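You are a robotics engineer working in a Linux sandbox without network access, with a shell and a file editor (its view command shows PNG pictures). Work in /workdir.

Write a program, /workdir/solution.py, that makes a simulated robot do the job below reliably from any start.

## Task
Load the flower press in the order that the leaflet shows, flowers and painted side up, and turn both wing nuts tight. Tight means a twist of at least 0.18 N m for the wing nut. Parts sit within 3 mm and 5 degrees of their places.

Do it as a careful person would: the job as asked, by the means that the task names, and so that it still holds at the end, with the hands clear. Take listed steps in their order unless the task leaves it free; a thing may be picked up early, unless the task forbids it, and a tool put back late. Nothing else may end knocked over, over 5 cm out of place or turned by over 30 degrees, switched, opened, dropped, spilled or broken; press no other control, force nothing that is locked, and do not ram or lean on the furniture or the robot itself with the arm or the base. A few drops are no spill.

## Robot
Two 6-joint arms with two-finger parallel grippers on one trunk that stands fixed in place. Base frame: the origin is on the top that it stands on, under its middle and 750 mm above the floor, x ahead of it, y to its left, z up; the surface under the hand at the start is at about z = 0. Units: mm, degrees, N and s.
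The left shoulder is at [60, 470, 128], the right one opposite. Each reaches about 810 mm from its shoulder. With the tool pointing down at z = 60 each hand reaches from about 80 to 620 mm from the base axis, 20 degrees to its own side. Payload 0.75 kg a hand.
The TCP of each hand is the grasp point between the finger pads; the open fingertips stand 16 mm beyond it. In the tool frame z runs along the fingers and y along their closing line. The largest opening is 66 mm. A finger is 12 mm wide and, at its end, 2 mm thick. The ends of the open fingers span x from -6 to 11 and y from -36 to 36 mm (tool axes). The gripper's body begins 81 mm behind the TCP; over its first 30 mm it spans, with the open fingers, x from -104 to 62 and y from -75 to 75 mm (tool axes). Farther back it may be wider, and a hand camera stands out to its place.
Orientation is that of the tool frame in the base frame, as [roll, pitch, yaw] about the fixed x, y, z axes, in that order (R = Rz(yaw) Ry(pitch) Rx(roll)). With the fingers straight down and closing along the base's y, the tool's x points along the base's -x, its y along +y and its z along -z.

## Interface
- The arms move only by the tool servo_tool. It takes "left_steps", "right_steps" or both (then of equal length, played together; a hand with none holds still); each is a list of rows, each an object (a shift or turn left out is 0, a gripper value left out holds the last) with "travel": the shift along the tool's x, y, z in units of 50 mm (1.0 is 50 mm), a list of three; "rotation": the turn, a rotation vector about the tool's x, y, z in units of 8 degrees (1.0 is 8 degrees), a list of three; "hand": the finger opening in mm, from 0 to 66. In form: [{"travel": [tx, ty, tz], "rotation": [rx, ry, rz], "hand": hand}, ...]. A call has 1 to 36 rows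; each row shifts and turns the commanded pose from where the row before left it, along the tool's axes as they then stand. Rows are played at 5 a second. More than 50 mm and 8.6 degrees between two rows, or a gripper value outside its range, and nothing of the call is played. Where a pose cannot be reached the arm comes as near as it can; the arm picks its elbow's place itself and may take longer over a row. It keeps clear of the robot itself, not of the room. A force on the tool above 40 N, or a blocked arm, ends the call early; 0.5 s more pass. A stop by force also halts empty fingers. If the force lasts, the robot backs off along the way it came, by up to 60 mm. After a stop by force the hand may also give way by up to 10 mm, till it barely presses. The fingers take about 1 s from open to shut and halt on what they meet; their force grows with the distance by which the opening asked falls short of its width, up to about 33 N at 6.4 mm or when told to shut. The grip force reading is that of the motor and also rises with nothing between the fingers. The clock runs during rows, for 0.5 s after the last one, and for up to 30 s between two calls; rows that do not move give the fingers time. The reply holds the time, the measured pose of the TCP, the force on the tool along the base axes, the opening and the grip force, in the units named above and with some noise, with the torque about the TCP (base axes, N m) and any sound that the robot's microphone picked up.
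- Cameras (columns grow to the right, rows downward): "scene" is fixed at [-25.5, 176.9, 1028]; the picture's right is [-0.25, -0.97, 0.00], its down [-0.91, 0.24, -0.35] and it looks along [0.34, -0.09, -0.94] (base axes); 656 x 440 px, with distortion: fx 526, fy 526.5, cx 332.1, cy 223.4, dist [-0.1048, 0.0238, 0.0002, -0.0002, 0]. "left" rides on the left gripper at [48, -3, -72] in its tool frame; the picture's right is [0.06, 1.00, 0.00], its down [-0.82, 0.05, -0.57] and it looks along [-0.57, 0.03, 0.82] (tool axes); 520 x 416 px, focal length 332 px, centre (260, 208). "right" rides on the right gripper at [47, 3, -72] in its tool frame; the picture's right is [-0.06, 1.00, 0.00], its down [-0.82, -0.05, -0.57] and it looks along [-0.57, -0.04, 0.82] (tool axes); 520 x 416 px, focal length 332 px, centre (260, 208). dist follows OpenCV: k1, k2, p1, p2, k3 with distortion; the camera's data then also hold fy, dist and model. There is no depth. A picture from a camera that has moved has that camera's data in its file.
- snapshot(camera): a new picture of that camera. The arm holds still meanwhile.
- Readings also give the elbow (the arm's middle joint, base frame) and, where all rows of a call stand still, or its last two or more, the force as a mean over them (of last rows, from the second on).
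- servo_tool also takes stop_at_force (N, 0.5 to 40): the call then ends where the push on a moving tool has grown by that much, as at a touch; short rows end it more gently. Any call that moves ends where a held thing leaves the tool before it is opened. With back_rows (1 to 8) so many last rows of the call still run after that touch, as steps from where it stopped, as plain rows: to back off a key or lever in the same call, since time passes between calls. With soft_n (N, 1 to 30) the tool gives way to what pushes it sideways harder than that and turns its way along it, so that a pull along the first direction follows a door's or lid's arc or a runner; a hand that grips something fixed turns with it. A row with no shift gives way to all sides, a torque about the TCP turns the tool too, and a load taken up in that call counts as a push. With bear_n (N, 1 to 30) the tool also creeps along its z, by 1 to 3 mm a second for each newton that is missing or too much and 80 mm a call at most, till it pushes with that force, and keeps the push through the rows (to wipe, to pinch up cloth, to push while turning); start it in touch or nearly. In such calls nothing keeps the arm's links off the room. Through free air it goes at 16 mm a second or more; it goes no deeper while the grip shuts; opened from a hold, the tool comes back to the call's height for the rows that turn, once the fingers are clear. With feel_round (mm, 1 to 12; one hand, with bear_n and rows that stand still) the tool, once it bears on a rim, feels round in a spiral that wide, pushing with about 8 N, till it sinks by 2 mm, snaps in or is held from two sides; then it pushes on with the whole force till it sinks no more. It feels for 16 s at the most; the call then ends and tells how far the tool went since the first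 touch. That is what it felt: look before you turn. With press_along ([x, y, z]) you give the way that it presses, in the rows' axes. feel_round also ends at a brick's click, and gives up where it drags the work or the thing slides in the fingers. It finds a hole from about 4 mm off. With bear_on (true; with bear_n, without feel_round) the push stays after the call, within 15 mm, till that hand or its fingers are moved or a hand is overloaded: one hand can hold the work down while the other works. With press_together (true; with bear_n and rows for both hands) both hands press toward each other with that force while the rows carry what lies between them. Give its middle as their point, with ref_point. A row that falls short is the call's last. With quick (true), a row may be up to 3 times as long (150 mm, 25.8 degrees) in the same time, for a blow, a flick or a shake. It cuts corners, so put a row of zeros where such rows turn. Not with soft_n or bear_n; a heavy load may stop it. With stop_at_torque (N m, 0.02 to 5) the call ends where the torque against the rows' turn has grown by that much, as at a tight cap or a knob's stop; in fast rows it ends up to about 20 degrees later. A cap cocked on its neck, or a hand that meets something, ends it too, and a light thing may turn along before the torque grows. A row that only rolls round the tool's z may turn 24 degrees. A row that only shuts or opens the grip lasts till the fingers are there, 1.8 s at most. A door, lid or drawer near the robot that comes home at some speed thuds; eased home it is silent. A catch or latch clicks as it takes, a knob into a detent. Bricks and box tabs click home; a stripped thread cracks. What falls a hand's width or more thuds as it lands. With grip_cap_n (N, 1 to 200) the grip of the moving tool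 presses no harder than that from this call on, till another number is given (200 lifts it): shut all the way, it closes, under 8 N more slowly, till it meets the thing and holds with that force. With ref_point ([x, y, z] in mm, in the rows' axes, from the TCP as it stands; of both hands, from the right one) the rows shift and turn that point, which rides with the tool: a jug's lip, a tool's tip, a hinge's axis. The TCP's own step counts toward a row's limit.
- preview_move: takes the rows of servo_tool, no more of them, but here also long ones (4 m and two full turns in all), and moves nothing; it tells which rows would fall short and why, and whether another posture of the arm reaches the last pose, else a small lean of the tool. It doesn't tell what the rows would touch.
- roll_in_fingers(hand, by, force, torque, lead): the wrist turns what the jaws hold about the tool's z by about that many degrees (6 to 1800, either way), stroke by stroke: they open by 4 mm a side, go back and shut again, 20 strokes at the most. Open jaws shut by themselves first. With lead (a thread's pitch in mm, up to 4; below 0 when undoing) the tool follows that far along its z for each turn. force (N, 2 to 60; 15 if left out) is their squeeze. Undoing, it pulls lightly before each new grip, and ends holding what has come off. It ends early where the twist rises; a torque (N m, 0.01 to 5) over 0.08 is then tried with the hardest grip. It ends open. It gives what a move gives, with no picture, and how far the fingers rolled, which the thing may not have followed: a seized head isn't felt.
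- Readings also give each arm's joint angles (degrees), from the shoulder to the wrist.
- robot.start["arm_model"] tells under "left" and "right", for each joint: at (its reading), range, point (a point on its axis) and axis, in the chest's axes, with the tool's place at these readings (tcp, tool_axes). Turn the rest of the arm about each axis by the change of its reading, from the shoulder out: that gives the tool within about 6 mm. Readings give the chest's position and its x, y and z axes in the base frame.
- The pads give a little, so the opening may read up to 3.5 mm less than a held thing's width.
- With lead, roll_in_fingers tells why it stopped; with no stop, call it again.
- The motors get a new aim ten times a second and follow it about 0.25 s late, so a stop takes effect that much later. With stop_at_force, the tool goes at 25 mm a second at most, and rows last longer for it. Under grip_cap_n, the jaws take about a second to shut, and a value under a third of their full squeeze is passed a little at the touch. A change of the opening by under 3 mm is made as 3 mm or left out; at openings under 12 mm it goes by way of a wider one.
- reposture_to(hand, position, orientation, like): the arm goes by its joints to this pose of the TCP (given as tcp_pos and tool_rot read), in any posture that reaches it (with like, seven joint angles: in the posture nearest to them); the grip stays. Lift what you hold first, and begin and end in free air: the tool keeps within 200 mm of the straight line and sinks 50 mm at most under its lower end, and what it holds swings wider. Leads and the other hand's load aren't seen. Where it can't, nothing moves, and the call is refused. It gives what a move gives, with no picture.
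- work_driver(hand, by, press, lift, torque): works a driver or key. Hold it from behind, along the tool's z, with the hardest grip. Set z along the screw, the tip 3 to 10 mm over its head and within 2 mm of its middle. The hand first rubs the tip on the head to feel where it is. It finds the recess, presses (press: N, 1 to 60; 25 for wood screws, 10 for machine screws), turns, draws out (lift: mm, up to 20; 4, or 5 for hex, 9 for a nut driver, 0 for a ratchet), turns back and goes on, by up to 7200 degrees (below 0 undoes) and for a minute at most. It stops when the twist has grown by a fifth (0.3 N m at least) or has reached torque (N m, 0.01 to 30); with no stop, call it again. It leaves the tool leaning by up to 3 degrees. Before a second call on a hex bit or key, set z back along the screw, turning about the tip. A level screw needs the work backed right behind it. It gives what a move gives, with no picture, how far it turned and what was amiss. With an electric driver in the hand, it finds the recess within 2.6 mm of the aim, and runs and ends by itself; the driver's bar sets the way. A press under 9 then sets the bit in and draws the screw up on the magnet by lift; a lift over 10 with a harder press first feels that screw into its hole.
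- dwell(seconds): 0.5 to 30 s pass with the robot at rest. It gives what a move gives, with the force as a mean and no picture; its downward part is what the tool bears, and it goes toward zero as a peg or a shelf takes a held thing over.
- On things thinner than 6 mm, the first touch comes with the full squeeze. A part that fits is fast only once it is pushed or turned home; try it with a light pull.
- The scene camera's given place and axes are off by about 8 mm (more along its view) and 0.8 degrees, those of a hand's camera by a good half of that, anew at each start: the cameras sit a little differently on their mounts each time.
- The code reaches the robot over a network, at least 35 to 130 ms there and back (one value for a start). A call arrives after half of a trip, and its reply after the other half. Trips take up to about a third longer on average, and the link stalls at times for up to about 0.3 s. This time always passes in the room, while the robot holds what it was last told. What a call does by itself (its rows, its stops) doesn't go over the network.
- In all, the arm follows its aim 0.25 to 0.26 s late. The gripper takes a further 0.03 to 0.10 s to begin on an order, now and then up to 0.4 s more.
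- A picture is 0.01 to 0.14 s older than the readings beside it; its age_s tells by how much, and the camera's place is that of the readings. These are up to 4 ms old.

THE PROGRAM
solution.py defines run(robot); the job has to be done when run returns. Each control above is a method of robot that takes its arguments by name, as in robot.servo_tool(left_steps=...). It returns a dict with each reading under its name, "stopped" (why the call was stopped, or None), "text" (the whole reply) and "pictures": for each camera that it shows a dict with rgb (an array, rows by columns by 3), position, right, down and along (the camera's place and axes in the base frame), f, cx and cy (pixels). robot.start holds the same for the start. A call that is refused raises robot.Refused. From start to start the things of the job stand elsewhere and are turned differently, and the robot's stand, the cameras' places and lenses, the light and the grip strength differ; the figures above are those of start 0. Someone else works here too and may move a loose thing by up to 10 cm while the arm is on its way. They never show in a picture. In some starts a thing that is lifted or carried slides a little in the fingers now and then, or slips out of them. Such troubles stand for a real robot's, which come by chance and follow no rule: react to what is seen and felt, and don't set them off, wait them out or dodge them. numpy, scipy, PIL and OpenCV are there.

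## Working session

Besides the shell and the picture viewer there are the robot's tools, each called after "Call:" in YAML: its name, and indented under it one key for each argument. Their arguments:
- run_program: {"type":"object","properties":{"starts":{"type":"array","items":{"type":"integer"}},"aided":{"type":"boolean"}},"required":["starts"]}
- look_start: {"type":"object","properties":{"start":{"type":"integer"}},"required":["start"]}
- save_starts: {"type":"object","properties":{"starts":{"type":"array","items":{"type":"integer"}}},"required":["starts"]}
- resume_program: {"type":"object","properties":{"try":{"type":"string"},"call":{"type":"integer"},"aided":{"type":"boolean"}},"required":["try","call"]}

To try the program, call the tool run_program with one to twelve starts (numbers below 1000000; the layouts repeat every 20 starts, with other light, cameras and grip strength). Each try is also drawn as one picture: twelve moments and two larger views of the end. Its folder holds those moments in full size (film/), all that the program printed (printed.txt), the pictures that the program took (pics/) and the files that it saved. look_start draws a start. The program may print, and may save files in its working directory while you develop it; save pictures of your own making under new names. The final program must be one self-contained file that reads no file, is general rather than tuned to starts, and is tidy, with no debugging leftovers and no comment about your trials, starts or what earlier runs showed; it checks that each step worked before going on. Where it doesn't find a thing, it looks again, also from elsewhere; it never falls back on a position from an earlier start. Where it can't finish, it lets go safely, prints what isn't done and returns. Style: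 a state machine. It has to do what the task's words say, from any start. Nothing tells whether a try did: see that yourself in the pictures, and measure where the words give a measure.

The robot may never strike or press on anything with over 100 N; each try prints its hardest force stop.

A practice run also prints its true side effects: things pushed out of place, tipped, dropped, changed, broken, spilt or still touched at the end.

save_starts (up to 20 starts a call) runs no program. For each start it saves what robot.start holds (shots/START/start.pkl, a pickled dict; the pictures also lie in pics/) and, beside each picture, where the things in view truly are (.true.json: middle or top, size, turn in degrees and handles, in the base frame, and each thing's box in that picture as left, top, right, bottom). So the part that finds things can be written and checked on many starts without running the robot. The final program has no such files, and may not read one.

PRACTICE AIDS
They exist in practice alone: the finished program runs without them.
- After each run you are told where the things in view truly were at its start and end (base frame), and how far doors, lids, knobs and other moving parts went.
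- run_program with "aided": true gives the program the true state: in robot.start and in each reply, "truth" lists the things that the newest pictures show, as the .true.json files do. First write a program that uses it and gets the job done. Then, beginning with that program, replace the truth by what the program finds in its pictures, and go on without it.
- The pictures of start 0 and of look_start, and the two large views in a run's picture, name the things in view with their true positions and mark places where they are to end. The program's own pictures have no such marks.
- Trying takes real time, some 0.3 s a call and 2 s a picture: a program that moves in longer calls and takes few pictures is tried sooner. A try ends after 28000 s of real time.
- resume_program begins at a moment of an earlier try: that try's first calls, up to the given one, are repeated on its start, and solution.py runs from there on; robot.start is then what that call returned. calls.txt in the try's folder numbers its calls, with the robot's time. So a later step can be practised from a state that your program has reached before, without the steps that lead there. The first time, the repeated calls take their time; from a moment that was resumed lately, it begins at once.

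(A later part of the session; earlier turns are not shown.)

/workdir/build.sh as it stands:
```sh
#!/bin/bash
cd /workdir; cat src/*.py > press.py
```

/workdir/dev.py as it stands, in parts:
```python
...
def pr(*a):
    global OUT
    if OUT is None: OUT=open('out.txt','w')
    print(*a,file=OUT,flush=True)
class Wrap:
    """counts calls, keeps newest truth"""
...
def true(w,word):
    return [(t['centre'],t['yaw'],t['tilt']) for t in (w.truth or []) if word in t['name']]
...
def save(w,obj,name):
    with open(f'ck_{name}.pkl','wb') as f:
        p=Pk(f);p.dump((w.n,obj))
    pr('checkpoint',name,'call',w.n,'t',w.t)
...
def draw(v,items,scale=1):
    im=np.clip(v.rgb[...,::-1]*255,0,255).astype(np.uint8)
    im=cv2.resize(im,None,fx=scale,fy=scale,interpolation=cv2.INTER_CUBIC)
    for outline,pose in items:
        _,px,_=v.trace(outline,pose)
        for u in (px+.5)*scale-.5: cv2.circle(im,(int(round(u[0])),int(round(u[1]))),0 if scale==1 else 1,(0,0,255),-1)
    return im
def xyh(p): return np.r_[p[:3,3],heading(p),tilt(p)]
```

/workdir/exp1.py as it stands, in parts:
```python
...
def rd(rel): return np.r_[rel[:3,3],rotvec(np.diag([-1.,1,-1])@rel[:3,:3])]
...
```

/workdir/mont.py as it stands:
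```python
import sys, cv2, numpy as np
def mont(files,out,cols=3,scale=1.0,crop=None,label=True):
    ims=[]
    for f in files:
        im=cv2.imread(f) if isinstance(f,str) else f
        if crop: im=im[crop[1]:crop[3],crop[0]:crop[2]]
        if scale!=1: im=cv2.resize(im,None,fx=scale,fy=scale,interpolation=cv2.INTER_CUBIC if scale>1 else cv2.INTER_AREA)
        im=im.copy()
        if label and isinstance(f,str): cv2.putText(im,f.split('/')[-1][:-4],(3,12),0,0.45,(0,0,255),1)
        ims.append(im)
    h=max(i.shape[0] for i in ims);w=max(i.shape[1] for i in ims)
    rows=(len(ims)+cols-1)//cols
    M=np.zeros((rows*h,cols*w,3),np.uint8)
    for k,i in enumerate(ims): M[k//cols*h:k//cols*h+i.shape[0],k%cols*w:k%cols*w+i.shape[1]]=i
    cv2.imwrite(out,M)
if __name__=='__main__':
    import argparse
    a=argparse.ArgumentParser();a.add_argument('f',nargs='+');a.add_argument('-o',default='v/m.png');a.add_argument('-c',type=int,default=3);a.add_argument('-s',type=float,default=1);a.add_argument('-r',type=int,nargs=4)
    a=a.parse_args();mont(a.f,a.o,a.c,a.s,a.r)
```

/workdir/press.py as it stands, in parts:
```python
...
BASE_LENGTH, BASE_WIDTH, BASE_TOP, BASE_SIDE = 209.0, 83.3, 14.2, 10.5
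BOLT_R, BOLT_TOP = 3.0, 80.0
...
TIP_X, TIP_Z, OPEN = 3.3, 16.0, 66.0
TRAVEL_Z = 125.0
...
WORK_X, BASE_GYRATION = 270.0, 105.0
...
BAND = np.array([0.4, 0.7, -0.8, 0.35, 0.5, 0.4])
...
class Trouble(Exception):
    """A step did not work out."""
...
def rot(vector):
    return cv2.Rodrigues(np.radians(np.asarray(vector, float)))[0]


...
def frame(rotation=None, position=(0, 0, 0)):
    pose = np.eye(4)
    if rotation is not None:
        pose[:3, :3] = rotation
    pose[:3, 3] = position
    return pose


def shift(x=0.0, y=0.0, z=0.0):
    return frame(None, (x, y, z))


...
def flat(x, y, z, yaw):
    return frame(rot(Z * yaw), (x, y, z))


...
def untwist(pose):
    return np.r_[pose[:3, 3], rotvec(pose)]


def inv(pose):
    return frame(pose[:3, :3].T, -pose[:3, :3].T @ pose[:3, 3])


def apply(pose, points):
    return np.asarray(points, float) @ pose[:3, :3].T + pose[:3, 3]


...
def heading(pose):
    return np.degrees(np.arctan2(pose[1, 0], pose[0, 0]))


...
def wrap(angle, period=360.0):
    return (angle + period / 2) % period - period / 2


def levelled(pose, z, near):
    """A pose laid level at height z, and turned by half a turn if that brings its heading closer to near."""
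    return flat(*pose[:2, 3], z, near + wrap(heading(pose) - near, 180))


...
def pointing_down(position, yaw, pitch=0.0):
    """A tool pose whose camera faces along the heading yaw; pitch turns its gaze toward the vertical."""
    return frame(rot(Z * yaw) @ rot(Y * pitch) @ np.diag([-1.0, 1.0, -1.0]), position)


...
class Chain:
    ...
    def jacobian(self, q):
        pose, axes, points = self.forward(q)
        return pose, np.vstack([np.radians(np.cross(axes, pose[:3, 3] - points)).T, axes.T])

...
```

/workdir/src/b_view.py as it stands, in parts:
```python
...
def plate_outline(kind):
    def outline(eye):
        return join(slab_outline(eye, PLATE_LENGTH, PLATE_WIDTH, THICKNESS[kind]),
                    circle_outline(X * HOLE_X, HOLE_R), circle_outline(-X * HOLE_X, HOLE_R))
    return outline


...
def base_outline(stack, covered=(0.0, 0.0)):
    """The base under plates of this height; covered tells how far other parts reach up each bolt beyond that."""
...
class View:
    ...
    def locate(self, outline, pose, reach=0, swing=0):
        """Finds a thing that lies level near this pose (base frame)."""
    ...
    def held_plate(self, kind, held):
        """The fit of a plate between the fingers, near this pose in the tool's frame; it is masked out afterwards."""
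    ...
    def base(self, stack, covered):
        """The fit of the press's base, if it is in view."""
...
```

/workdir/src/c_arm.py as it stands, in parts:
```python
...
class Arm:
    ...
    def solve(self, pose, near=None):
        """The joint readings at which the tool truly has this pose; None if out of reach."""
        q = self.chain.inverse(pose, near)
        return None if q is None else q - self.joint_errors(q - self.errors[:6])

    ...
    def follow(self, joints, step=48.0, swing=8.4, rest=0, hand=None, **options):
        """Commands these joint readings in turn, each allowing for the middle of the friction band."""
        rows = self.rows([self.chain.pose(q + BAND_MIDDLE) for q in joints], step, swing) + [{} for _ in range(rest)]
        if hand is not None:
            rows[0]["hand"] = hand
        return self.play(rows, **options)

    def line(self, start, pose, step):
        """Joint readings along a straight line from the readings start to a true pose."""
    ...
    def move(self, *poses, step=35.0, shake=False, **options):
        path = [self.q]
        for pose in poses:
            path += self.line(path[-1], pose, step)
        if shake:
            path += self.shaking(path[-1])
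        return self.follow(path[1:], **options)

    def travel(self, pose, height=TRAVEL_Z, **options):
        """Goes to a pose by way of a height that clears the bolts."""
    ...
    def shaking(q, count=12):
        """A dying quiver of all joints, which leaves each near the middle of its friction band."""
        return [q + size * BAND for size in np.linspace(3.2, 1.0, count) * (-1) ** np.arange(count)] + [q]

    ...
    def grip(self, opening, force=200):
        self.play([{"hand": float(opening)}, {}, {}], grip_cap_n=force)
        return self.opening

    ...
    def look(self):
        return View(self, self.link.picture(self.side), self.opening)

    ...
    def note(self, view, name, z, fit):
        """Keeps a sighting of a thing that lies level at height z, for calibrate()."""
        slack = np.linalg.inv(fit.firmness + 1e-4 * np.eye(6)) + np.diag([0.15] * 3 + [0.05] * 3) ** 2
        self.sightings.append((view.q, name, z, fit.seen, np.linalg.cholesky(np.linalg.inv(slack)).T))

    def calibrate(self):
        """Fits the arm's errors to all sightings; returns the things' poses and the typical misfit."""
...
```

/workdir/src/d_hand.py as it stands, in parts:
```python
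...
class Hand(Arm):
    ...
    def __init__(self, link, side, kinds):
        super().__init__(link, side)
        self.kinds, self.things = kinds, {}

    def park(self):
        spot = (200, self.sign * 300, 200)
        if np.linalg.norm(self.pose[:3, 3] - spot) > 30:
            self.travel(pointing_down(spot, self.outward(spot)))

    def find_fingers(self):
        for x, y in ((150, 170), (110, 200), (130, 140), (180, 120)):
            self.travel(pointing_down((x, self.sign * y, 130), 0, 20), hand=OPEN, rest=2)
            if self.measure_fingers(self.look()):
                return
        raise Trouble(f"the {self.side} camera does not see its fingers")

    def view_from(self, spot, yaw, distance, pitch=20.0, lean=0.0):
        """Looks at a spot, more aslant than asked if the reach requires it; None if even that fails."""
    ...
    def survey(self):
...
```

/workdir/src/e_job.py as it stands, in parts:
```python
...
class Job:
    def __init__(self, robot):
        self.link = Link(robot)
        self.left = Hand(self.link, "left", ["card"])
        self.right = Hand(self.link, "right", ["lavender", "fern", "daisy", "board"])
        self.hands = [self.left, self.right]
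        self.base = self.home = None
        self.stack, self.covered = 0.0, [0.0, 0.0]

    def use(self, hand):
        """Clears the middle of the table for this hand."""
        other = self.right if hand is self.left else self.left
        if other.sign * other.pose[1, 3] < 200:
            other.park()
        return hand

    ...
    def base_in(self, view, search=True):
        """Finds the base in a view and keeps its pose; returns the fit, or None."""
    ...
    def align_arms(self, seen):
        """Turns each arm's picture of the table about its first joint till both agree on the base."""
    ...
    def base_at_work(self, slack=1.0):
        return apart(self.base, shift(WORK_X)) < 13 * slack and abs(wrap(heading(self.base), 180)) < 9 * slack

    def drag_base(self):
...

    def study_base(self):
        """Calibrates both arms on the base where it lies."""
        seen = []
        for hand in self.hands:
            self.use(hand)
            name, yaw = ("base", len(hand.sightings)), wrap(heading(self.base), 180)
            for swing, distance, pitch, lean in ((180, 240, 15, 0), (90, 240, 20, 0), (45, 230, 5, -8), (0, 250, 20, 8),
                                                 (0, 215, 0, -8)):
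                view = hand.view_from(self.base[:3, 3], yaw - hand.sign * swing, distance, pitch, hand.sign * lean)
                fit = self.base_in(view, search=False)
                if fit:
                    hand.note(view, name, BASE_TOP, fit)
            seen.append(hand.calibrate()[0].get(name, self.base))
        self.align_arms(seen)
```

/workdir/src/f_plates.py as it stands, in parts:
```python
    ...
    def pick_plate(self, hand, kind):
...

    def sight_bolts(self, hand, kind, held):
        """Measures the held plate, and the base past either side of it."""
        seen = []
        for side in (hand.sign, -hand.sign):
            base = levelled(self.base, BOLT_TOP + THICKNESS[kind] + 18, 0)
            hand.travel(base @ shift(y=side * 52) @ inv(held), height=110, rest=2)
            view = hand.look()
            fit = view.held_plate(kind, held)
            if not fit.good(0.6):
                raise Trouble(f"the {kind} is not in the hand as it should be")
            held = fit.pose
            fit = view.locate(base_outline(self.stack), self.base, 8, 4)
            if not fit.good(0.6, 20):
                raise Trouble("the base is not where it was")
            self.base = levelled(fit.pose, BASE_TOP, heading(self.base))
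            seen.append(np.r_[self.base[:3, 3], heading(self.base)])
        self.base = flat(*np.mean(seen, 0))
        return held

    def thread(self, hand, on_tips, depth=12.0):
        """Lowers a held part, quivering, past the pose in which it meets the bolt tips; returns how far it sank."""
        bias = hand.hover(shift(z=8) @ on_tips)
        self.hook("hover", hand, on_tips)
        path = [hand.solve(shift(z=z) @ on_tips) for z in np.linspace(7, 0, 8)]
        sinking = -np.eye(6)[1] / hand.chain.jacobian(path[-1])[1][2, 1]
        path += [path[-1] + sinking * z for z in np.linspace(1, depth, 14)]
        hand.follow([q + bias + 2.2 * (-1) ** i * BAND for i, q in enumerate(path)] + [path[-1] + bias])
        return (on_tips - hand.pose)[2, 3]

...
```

```bash
cd /workdir; d=$(ls -d runs/* | tail -1); echo $d; cut -c1-260 $d/out.txt
```

```text
runs/017_start6
right shake [-0.25  0.75 -0.09  0.07] later [-0.08  0.72 -0.08  0.07] [-0.   0.1  0.3]
right shake [-0.35  0.5  -0.37  0.04] later [-0.28  0.48 -0.23  0.05] [0.  0.  0.4]
right shake [-0.38  0.23 -0.21  0.05] later [-0.33  0.26 -0.3   0.05] [-0.   0.1  0.1]
right shake [-0.04  0.68 -0.16  0.06] later [-0.06  0.51 -0.25  0.06] [0.1  0.   0.21]
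right shake [-0.13  0.31 -0.2   0.04] later [-0.26  0.15  0.47  0.05] [-0.2 -0.2  0.8]
right shake [-0.46  0.54  0.07  0.05] later [-0.46  0.48  0.02  0.05] [-0.1  0.1  0.2]
right from [15, 0, 0] [-0.46  0.33 -0.14  0.07]
right from [-15, 0, 0] [-0.14  0.39 -0.16  0.05]
right from [0, 15, 0] [-0.02  0.57 -0.35  0.07]
right from [0, -15, 0] [-0.4   0.33 -0.2   0.05]
right from [0, 0, 15] [-0.53  0.45 -0.16  0.07]
right from [0, 0, -15] [-0.2   0.35 -0.09  0.04]
left shake [-0.44  0.69 -0.79 -0.07] later [-0.37  0.77 -0.73 -0.07] [-0.   0.1 -0.1]
left shake [-0.59  0.51 -0.87 -0.07] later [-0.56  0.58 -0.92 -0.08] [-0.   0.1 -0.1]
left shake [-1.06  1.64 -0.61 -0.06] later [-0.42  0.77 -0.69 -0.05] [-0.82  0.49  0.52]
left shake [-0.65  0.65 -0.91 -0.07] later [-0.53  0.61 -0.87 -0.06] [-0.1 -0.1  0.2]
left shake [-0.47  0.57 -0.77 -0.07] later [-0.52  0.57 -0.75 -0.08] [ 0.  -0.1  0. ]
left shake [-0.58  0.65 -0.97 -0.09] later [-0.62  0.66 -0.97 -0.07] [-0.1  -0.    0.19]
left from [15, 0, 0] [-0.6   0.71 -0.79 -0.04]
left from [-15, 0, 0] [-0.82  0.72 -0.83 -0.08]
left from [0, 15, 0] [-0.5   0.65 -0.91 -0.08]
left from [0, -15, 0] [-0.51  0.64 -0.81 -0.13]
left from [0, 0, 15] [-0.54  0.45 -0.86 -0.09]
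left from [0, 0, -15] [-0.38  0.78 -0.82 -0.1 ]
```

```bash
cd /workdir
python3 - <<'EOF'
s=open('src/d_hand.py').read()
a=s.index("    def park(self)"); b=s.index("    def find_fingers")
s=s[:a]+'''    def stand_by(self):
        """Goes to the pose beside the work place from which this hand watches while the other one works."""
        pose = pointing_down((WORK_X, self.sign * 205, 200), -self.sign * 90)
        if np.abs(untwist(inv(pose) @ self.pose)).max() > 15:
            self.travel(pose, hand=OPEN, rest=2)

'''+s[b:]
s=s.replace("self.kinds, self.things = kinds, {}","self.kinds, self.things = kinds, {}\n        self.other, self.hearsay = None, np.eye(4)")
open('src/d_hand.py','w').write(s)
s=open('src/e_job.py').read()
s=s.replace("""        other = self.right if hand is self.left else self.left
        if other.sign * other.pose[1, 3] < 200:
            other.park()
        return hand""","""        hand.other.stand_by()
        return hand""")
s=s.replace("""        self.base = self.home = None""","""        self.left.other, self.right.other = self.right, self.left
        self.base = self.home = None""")
a=s.index("    def study_base")
s=s[:a]+'''    def study_base(self):
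        """Calibrates both arms on the base, and learns how to turn the watcher's sight of it into the worker's."""
        near, aside = {}, {}
        for hand in self.hands:
            self.use(hand)
            name, middle, yaw = ("base", len(hand.sightings)), self.base[:3, 3], wrap(heading(self.base), 180)
            views = [hand.view_from(middle, yaw - hand.sign * swing, 240, 15) for swing in (180, 90)]
            for back in (100, 60):
                hand.travel(pointing_down((middle[0] - back, middle[1], TRAVEL_Z), yaw), rest=3)
                views.append(hand.look())
            hand.stand_by()
            views.append(hand.look())
            fits = [self.base_in(view, search=False) for view in views]
            if not all(fits[2:]):
                raise Trouble("the base is not where it was")
            for view, fit in zip(views, fits):
                if fit:
                    hand.note(view, name, BASE_TOP, fit)
            hand.calibrate()
            near[hand], aside[hand] = views[2:4], views[4]
        self.align_arms([self.sight(near[hand]) for hand in self.hands])
        for hand in self.hands:
            hand.hearsay = self.sight(near[hand]) @ inv(self.sight([aside[hand.other]]))

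    def sight(self, views):
        """The base's pose as a mean over views that show it."""
        poses = [self.base for view in views if self.base_in(view, search=False)]
        if not poses:
            raise Trouble("the base is not where it was")
        return flat(*np.mean([pose[:3, 3] for pose in poses], 0), heading(poses[0]) + np.mean(
            [wrap(heading(pose) - heading(poses[0])) for pose in poses]))

    def watch(self, hand):
        """The base's pose for a working hand, as the other hand sees it; its x axis points away from the robot."""
        self.watched = hand.other.look()
        return levelled(hand.hearsay @ self.sight([self.watched]), BASE_TOP, 0)
'''
open('src/e_job.py','w').write(s)
s=open('src/f_plates.py').read()
a=s.index("    def sight_bolts"); b=s.index("    def thread")
s=s[:a]+s[b:]
open('src/f_plates.py','w').write(s)
EOF
./build.sh
cat > solution.py <<'EOF'
import sys; sys.path.insert(0,'/workdir')
from exp1 import *
def run(robot):
    w=Wrap(robot)
    J=Job(w)
    J.survey()
    for i in range(7):
        if J.base_at_work(): break
        J.drag_base()
    J.study_base(); pr('base',xyh(J.base),true(w,'base'),w.t,[untwist(inv(J.base)@h.hearsay@J.base) for h in J.hands])
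    save(w,J,'ready')
    for h,kind in ((J.left,'card'),(J.right,'fern')):
        J.use(h); held=J.pick_plate(h,kind)
        h.travel(levelled(J.base,BOLT_TOP+25,0)@inv(held),height=110,rest=2)
        for k in range(12):
            var='ABC'[k%3]
            f=h.look().held_plate(kind,held); held=f.pose
            b=J.watch(h); top=shift(z=BOLT_TOP-BASE_TOP+4)@b
            on=top@inv(frame(np.diag([-1.,1,-1])@rot(Z*rd(held)[5]),held[:3,3]))
            goal=h.solve(shift(z=5)@on); bias=np.zeros(6); path=h.line(h.q,shift(z=5)@on,20.)
            for c in range(1,5):
                h.follow(path+h.shaking(goal+bias),rest=1); cmd=goal+bias
                e=untwist(inv(top)@h.pose@held)
                path,bias=[],bias+(goal-h.q)/c
                if var=='B' and c==2 or var!='B' and np.hypot(*e[:2])+abs(e[5])*1.2<1.1: break
            v=h.other.look(); tb=true(w,'base'); tp=[t for t in w.truth if t['centre'][2]>60 and t['size'][0]==170]
            T=flat(*tb[0][0][:2],BASE_TOP,wrap(tb[0][1],180)); d=apply(inv(T),np.array(tp[0]['centre']))
            fb=v.locate(base_outline(J.stack),J.base); cam=v.camera
            fp=v.fit(plate_outline(kind),v_prior:=inv(cam)@inv(h.hearsay)@h.pose@held,(3,3,3,1,1,1))
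            ow=untwist(inv(top)@h.hearsay@cam@fp.pose)
            if k==0: cv2.imwrite(f'w{h.side}.png',draw(v,[(base_outline(J.stack),fb.seen),(plate_outline(kind),fp.pose)]))
            sink=-np.eye(6)[1]/h.chain.jacobian(goal)[1][2,1]
            if var=='A': path=[cmd+sink*z for z in np.linspace(3,18,8)]
            if var=='C': path=[cmd+sink*z+1.3*(-1)**i*BAND*(z>6) for i,z in enumerate(np.linspace(3,18,12))]+[cmd+sink*18]
            if var=='B': path=[goal+bias+sink*z+2.2*(-1)**i*BAND for i,z in enumerate(np.linspace(1,18,18))]+[goal+bias+sink*18]
            h.follow(path); e2=untwist(inv(top)@h.pose@held)
            f=h.look().held_plate(kind,held)
            pr(h.side,var,c,'est',e[[0,1,2,5]],'true-est',d[:2]-e[:2],'watch-est',(ow-e)[[0,1,2,5]],'end',e2[:3],'IN ' if e2[2]<-4 else 'out','pitch',round(rd(f.pose)[4],2),xyh(b)[[0,1,3]])
            h.follow([goal+bias+sink*z for z in (10,0,-10,-18)],rest=1)
        # put the plate on for good or give up
        h.move(shift(y=h.sign*130)@h.pose); h.move(shift(z=30-h.pose[2,3])@h.pose); h.grip(OPEN); h.move(shift(z=90)@h.pose)
EOF
```

```text
(no output)
```

Call:
run_program:
  starts: [0,6]
  aided: true

```text
start 0: the program ran to its end; ended at 519 s after 291 calls; force stops 0; side effects: none; picture: runs/018_start0/film.png
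truly, at the start (base frame, mm): flower press base middle [343.0, -36.0, 41.0], turned 4.0 degrees; corrugated card middle [241.0, 291.0, 16.0], turned -84.0 degrees; lavender blotter middle [395.0, -220.0, 16.0], turned -91.0 degrees; corrugated card middle [315.0, 297.0, 16.0], turned -85.0 degrees; fern blotter middle [245.0, -220.0, 16.0], turned -90.0 degrees; corrugated card middle [391.0, 304.0, 16.0], turned -86.0 degrees; daisy blotter middle [319.0, -220.0, 16.0], turned -89.0 degrees; corrugated card middle [464.0, 310.0, 16.0], turned -87.0 degrees; painted top board middle [469.0, -220.0, 19.0], turned -90.0 degrees; bobbin spacer middle [344.0, 447.0, 12.0], turned -91.0 degrees; washer middle [247.0, -350.0, 15.0], turned -90.0 degrees; bobbin spacer middle [390.0, 429.0, 12.0], turned 105.0 degrees; washer middle [302.0, -350.0, 15.0], turned -90.0 degrees; wing nut middle [356.0, -377.0, 12.0], turned -28.0 degrees; wing nut middle [549.0, -217.0, 6.0], turned 83.0 degrees; blotter tray middle [357.0, -255.0, 9.0], turned -90.0 degrees
truly, at the end (base frame, mm): flower press base middle [276.0, -3.0, 41.0], turned -5.0 degrees; corrugated card middle [280.0, 124.0, 2.0], turned -5.0 degrees; lavender blotter middle [395.0, -220.0, 16.0], turned -91.0 degrees; corrugated card middle [315.0, 298.0, 16.0], turned -85.0 degrees; fern blotter middle [276.0, -135.0, 19.0], turned 176.0 degrees; corrugated card middle [391.0, 304.0, 16.0], turned -86.0 degrees; daisy blotter middle [319.0, -220.0, 16.0], turned -89.0 degrees; corrugated card middle [465.0, 310.0, 16.0], turned -87.0 degrees; painted top board middle [469.0, -220.0, 19.0], turned -90.0 degrees; bobbin spacer middle [344.0, 448.0, 12.0], turned -91.0 degrees; washer middle [247.0, -350.0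, 15.0], turned -90.0 degrees; bobbin spacer middle [390.0, 429.0, 12.0], turned 105.0 degrees; wing nut middle [549.0, -217.0, 6.0], turned 83.0 degrees; blotter tray middle [357.0, -255.0, 9.0], turned -90.0 degrees; card tray middle [350.0, 336.0, 7.0], turned -85.0 degrees; press leaflet middle [630.0, 50.0, 133.0], turned -90.0 degrees

start 6: the program ran to its end; ended at 563 s after 301 calls; force stops 0; side effects: none; picture: runs/018_start6/film.png
truly, at the start (base frame, mm): flower press base middle [274.0, 21.0, 41.0], turned -9.0 degrees; corrugated card middle [221.0, 338.0, 16.0], turned -90.0 degrees; lavender blotter middle [390.0, -215.0, 16.0], turned -93.0 degrees; corrugated card middle [295.0, 335.0, 16.0], turned -91.0 degrees; fern blotter middle [241.0, -211.0, 16.0], turned -92.0 degrees; corrugated card middle [371.0, 333.0, 16.0], turned -92.0 degrees; daisy blotter middle [315.0, -213.0, 16.0], turned -91.0 degrees; corrugated card middle [445.0, 331.0, 16.0], turned -93.0 degrees; painted top board middle [464.0, -217.0, 19.0], turned -92.0 degrees; bobbin spacer middle [336.0, 476.0, 12.0], turned 67.0 degrees; washer middle [239.0, -341.0, 15.0], turned -92.0 degrees; bobbin spacer middle [379.0, 490.0, 12.0], turned 179.0 degrees; washer middle [294.0, -342.0, 15.0], turned -92.0 degrees; wing nut middle [369.0, -342.0, 15.0], turned -12.0 degrees; wing nut middle [556.0, -272.0, 6.0], turned -34.0 degrees; blotter tray middle [352.0, -249.0, 9.0], turned -92.0 degrees
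truly, at the end (base frame, mm): flower press base middle [271.0, 6.0, 41.0], turned 0.0 degrees; corrugated card middle [274.0, 138.0, 2.0], turned -1.0 degrees; lavender blotter middle [391.0, -215.0, 16.0], turned -93.0 degrees; corrugated card middle [295.0, 335.0, 16.0], turned -91.0 degrees; fern blotter middle [274.0, -108.0, 12.0], turned 179.0 degrees; corrugated card middle [371.0, 333.0, 16.0], turned -92.0 degrees; daisy blotter middle [315.0, -213.0, 16.0], turned -91.0 degrees; corrugated card middle [445.0, 331.0, 16.0], turned -93.0 degrees; painted top board middle [465.0, -217.0, 19.0], turned -92.0 degrees; bobbin spacer middle [336.0, 476.0, 12.0], turned 67.0 degrees; washer middle [239.0, -341.0, 15.0], turned -92.0 degrees; bobbin spacer middle [379.0, 490.0, 12.0], turned 179.0 degrees; wing nut middle [369.0, -342.0, 15.0], turned -12.0 degrees; wing nut middle [556.0, -272.0, 6.0], turned -34.0 degrees; blotter tray middle [352.0, -249.0, 9.0], turned -92.0 degrees; card tray middle [334.0, 369.0, 7.0], turned -92.0 degrees
```

```bash
cd /workdir; for d in $(ls -d runs/* | tail -2); do echo $d; cut -c1-220 $d/out.txt; done; python3 mont.py $d/wleft.png $d/wright.png -o v/m.png -c 2 -s 1
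```

```text
runs/018_start0
base [271.14  -3.09  14.2   -6.01   0.  ] [([276.0, -3.0, 41.0], -5.0, 0)] 125.5 [array([-0.24,  1.58,  0.  ,  0.  ,  0.  , -0.35]), array([-0.01, -1.88,  0.  ,  0.  ,  0.  ,  0.45])]
checkpoint ready call 62 t 125.5
left A 1 est [-0.44  0.77  2.03 -0.07] true-est [-0.64  0.14] watch-est [-0.56  1.44 -2.48 -0.1 ] end [-0.51  0.96 -7.75] IN  pitch 0.15 [271.41  -3.32  -5.93]
left B 2 est [-0.73  1.62  1.01 -0.13] true-est [-0.44  0.28] watch-est [-0.47  1.36 -2.57 -0.08] end [ -0.18   0.36 -10.35] IN  pitch -0.22 [271.39  -3.4   -5.98]
left C 2 est [ 0.04  0.49  7.82 -0.02] true-est [-0.12  0.5 ] watch-est [-0.3   1.61 -2.55 -0.04] end [ 0.08 -0.06 -5.69] IN  pitch 0.17 [270.72  -3.38  -6.02]
left A 4 est [-0.05  0.76  2.32 -0.08] true-est [-0.04  0.24] watch-est [-0.7   1.69 -2.64 -0.16] end [-1.21  0.76 -5.5 ] IN  pitch 0.1 [270.77  -3.41  -6.  ]
left B 2 est [-1.75 -0.05  3.12 -0.06] true-est [-0.25 -0.13] watch-est [-0.28  1.36 -2.35 -0.08] end [ -0.94   3.01 -12.81] IN  pitch -0.12 [270.63  -3.1   -5.88]
left C 2 est [-0.37 -0.94  5.97  0.04] true-est [ 0.45 -0.06] watch-est [-0.42  1.66 -2.55 -0.02] end [-0.49  1.32 -4.7 ] IN  pitch 0.09 [270.68  -1.43  -5.88]
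left A 4 est [ 0.78 -1.18  6.69  0.02] true-est [0.3  0.27] watch-est [-0.58  1.6  -2.56 -0.11] end [-0.29 -0.   -5.01] IN  pitch 0.15 [270.89  -1.31  -5.84]
left B 2 est [ 0.69 -1.78  5.68  0.02] true-est [-0.43 -1.21] watch-est [-0.33  1.7  -2.9  -0.13] end [ 0.2   2.18 -8.52] IN  pitch 0.16 [270.81  -1.28  -5.81]
left C 4 est [ 0.73 -1.53  5.39 -0.04] true-est [0.35 0.62] watch-est [-0.56  1.43 -2.67 -0.05] end [ 0.65  0.28 -4.27] IN  pitch 0.19 [270.81  -0.36  -5.76]
left A 4 est [-1.02  0.36  5.3  -0.03] true-est [-0.88 -1.53] watch-est [-0.39  1.6  -2.66  0.02] end [-0.49  0.5  -4.98] IN  pitch 0.2 [270.95  -0.54  -5.77]
left B 2 est [1.05 0.86 3.93 0.07] true-est [-0.05 -0.78] watch-est [-0.4   1.48 -2.73 -0.05] end [-2.04 -1.35  0.28] out pitch -0.35 [271.38  -0.19  -5.77]
left C 2 est [-0.34  0.36  3.18  0.12] true-est [-0.57 -1.45] watch-est [-0.24  1.36 -2.66 -0.18] end [-0.25  1.   -8.2 ] IN  pitch 0.32 [272.1   -0.62  -5.82]
right A 4 est [ 0.13  1.46  6.34 -0.08] true-est [-0.21 -0.47] watch-est [ 0.43 -0.73  1.9  -0.12] end [ 0.18  0.59 -2.42] out pitch -0.08 [272.2   -1.06  -5.19]
right B 2 est [ 0.83  0.1   4.93 -0.09] true-est [-0.75 -1.1 ] watch-est [ 0.17 -0.43  2.46  0.01] end [-2.41  0.53 -0.75] out pitch -0.41 [272.25  -0.95  -5.16]
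right C 3 est [ 0.38 -0.25  1.11  0.  ] true-est [-0.29 -0.75] watch-est [ 0.1  -0.58  2.04  0.09] end [-1.01 -1.33 -8.14] IN  pitch -0.2 [272.22  -0.97  -5.16]
right A 2 est [-0.61 -0.59  3.08 -0.16] true-est [-0.38  0.5 ] watch-est [ 0.14 -0.33  2.21  0.08] end [-0.61 -0.72 -2.24] out pitch -0.27 [271.85  -1.4   -5.15]
right B 2 est [0.46 0.29 5.62 0.03] true-est [-0.46 -0.29] watch-est [ 0.06 -0.26  1.85 -0.11] end [ -0.45  -2.28 -13.13] IN  pitch 5.16 [271.81  -1.57  -5.12]
right C 2 est [0.9  0.38 6.24 0.04] true-est [ 0.09 -0.29] watch-est [ 0.14 -0.1   2.29 -0.42] end [-0.16 -1.14 -8.61] IN  pitch 0.73 [271.55  -3.5   -5.55]
right A 3 est [-0.15  0.89  3.02 -0.11] true-est [-0.85 -0.98] watch-est [-0.33 -0.48  2.23 -0.02] end [-0.48 -0.93 -5.7 ] IN  pitch -0.25 [271.42  -4.02  -5.5 ]
right B 2 est [-1.75 -0.23  9.54 -0.15] true-est [-0.16 -0.94] watch-est [-0.05 -0.52  2.37  0.01] end [-1.77  0.56 -1.38] out pitch -0.15 [271.4   -3.99  -5.46]
right C 2 est [0.91 0.08 6.21 0.09] true-est [0.09 0.  ] watch-est [-0.13 -0.25  1.88 -0.06] end [-1.8   0.22 -1.02] out pitch -0.35 [271.43  -4.08  -5.46]
right A 2 est [-0.46 -0.04 -0.16  0.12] true-est [-0.54 -0.05] watch-est [ 0.02 -0.65  2.57  0.17] end [-0.43 -0.46 -6.68] IN  pitch 0.23 [271.39  -4.06  -5.47]
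right B 2 est [-0.32 -1.41  1.35  0.14] true-est [ 0.5  -0.58] watch-est [ 0.46 -0.57  2.02  0.03] end [-2.15  1.34 -0.64] out pitch -0.31 [271.6   -4.26  -5.5 ]
right C 3 est [-0.12  0.09  3.35  0.1 ] true-est [ 0.2  -1.09] watch-est [ 0.41 -0.76  2.08  0.09] end [ -0.75  -1.54 -10.9 ] IN  pitch -0.05 [271.61  -4.36  -5.48]
runs/018_start6
base [273.21   5.85  14.2   -0.14   0.  ] [([275.0, 6.0, 41.0], -1.0, 0)] 129.1 [array([ 0.43, -0.61,  0.  ,  0.  ,  0.  ,  0.48]), array([-1.36,  0.51,  0.  ,  0.  ,  0.  , -0.09])]
checkpoint ready call 62 t 129.1
left A 3 est [-0.35 -0.19  3.94 -0.1 ] true-est [-0.67  1.17] watch-est [-0.09  1.32  1.38  0.18] end [-0.57  0.4  -3.64] out pitch -0.45 [271.96   5.16   0.15]
left B 2 est [ 0.71  0.94 -0.37 -0.18] true-est [-0.75  1.06] watch-est [-0.77  1.27  1.13  0.04] end [-0.19  1.57 -7.36] IN  pitch 0.02 [271.58   5.25   0.12]
left C 4 est [-1.05  0.78  4.67  0.07] true-est [-0.98  1.18] watch-est [-0.1   0.82  1.28  0.01] end [ 1.12 -0.09 -5.48] IN  pitch -0.78 [270.17   6.36  -0.02]
left A 2 est [ 0.39 -0.26  2.22 -0.06] true-est [-0.41  1.26] watch-est [-0.23  0.91  1.51 -0.06] end [ 0.68 -0.04 -5.16] IN  pitch -0.5 [270.57   6.18  -0.  ]
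left B 2 est [ 1.07  0.16  9.77 -0.08] true-est [-1.08  0.84] watch-est [-0.21  1.27  1.17  0.03] end [ 1.06  1.26 -6.93] IN  pitch -0.23 [270.53   6.12   0.  ]
left C 4 est [0.5  1.91 5.48 0.04] true-est [-0.55  1.09] watch-est [-0.36  1.09  1.17 -0.13] end [-0.38  0.67 -6.32] IN  pitch -0.13 [270.68   6.96  -0.08]
left A 4 est [-0.69  1.49  0.68  0.05] true-est [-1.34  0.47] watch-est [-0.35  1.05 -1.62 -0.  ] end [-0.42  1.89 -3.93] out pitch -0.12 [270.63   7.11  -0.07]
left B 2 est [ 0.3  -0.89  7.55  0.02] true-est [-0.3   0.89] watch-est [-0.3   1.    0.82 -0.01] end [  2.57   2.2  -11.08] IN  pitch -0.43 [270.33   8.34  -0.09]
left C 4 est [-1.02  1.8   0.09 -0.04] true-est [-1.04  1.17] watch-est [-0.79  1.01  1.14  0.03] end [-0.47  1.09 -6.23] IN  pitch -1.07 [270.9    9.74  -0.06]
left A 4 est [-0.74 -1.35  6.19  0.01] true-est [-1.24  0.32] watch-est [-0.29  0.82  1.23  0.06] end [ 0.4  -0.09 -1.78] out pitch -1.25 [270.28  10.38   0.03]
left B 2 est [ 1.61 -1.47 10.84  0.03] true-est [-0.59  0.49] watch-est [-0.33  0.76  1.11 -0.07] end [-2.17 -1.29 -0.33] out pitch -0.83 [270.29  10.39  -0.02]
left C 4 est [ 0.51 -1.05  2.15 -0.05] true-est [-1.49  0.03] watch-est [-0.4   0.98  1.24 -0.03] end [ 1.35 -0.01 -7.49] IN  pitch -0.79 [270.31  10.4    0.02]
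right A 4 est [-0.37 -0.9   4.13 -0.19] true-est [-0.61 -0.12] watch-est [-1.09 -1.25 -1.77  0.35] end [-0.53 -1.14 -4.4 ] IN  pitch 0.26 [270.27  11.51  -0.3 ]
right B 2 est [ 2.08 -0.34  6.95 -0.33] true-est [-1.06 -0.65] watch-est [-1.26 -1.07 -1.94  0.42] end [  1.28  -2.52 -10.87] IN  pitch 0.15 [270.3   11.51  -0.26]
right C 3 est [0.37 0.04 4.24 0.25] true-est [-1.37 -0.06] watch-est [-0.79 -1.   -2.05  0.44] end [ 0.32 -0.89 -6.16] IN  pitch 0.44 [270.52  10.24  -0.29]
right A 2 est [-0.32  0.86  1.43 -0.04] true-est [-0.7   0.12] watch-est [-0.74 -1.32 -2.03  0.29] end [-0.57 -1.04 -9.89] IN  pitch 0.19 [270.85   9.54  -0.19]
right B 2 est [-0.78 -2.28 -0.4  -0.06] true-est [-0.2   1.26] watch-est [-0.84 -0.83 -2.03  0.35] end [ 1.16 -0.36 -9.44] IN  pitch 0.12 [270.24   8.87  -0.1 ]
right C 1 est [0.25 0.63 1.82 0.22] true-est [-1.27  0.36] watch-est [-1.2  -0.83 -2.21  0.49] end [-0.51 -0.91 -7.5 ] IN  pitch 0.5 [269.72   8.61  -0.08]
right A 4 est [ 1.15 -0.21  0.71  0.08] true-est [-1.17  1.21] watch-est [-1.16 -0.92 -2.09  0.31] end [ 0.1   0.21 -4.51] IN  pitch 0.35 [269.5    8.69  -0.14]
right B 2 est [-0.7  -2.01  0.98  0.07] true-est [-1.26 -0.03] watch-est [-0.92 -0.87 -2.27  0.45] end [ 0.28 -1.89 -4.94] IN  pitch 0.56 [269.31   7.83   0.06]
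right C 4 est [-1.54  0.72  6.61 -0.01] true-est [-0.46  1.28] watch-est [-0.9  -0.82 -1.93  0.28] end [ 0.   -0.53 -6.41] IN  pitch -0.05 [268.84   6.67   0.22]
right A 4 est [1.65 0.74 5.3  0.09] true-est [0.35 0.26] watch-est [-0.92 -1.07 -2.14  0.39] end [ 0.78  0.21 -4.72] IN  pitch -0.04 [268.28   6.17   0.33]
right B 2 est [ 1.65  1.1   6.53 -0.01] true-est [-0.65 -0.1 ] watch-est [-0.92 -1.09 -1.97  0.28] end [ 0.37  0.09 -7.5 ] IN  pitch 0.32 [268.18   6.05   0.34]
right C 3 est [-0.26 -0.28  6.56  0.16] true-est [-0.74 -0.72] watch-est [-1.14 -0.98 -2.06  0.18] end [ 0.44 -1.68 -8.36] IN  pitch -0.02 [268.16   6.47   0.37]
```

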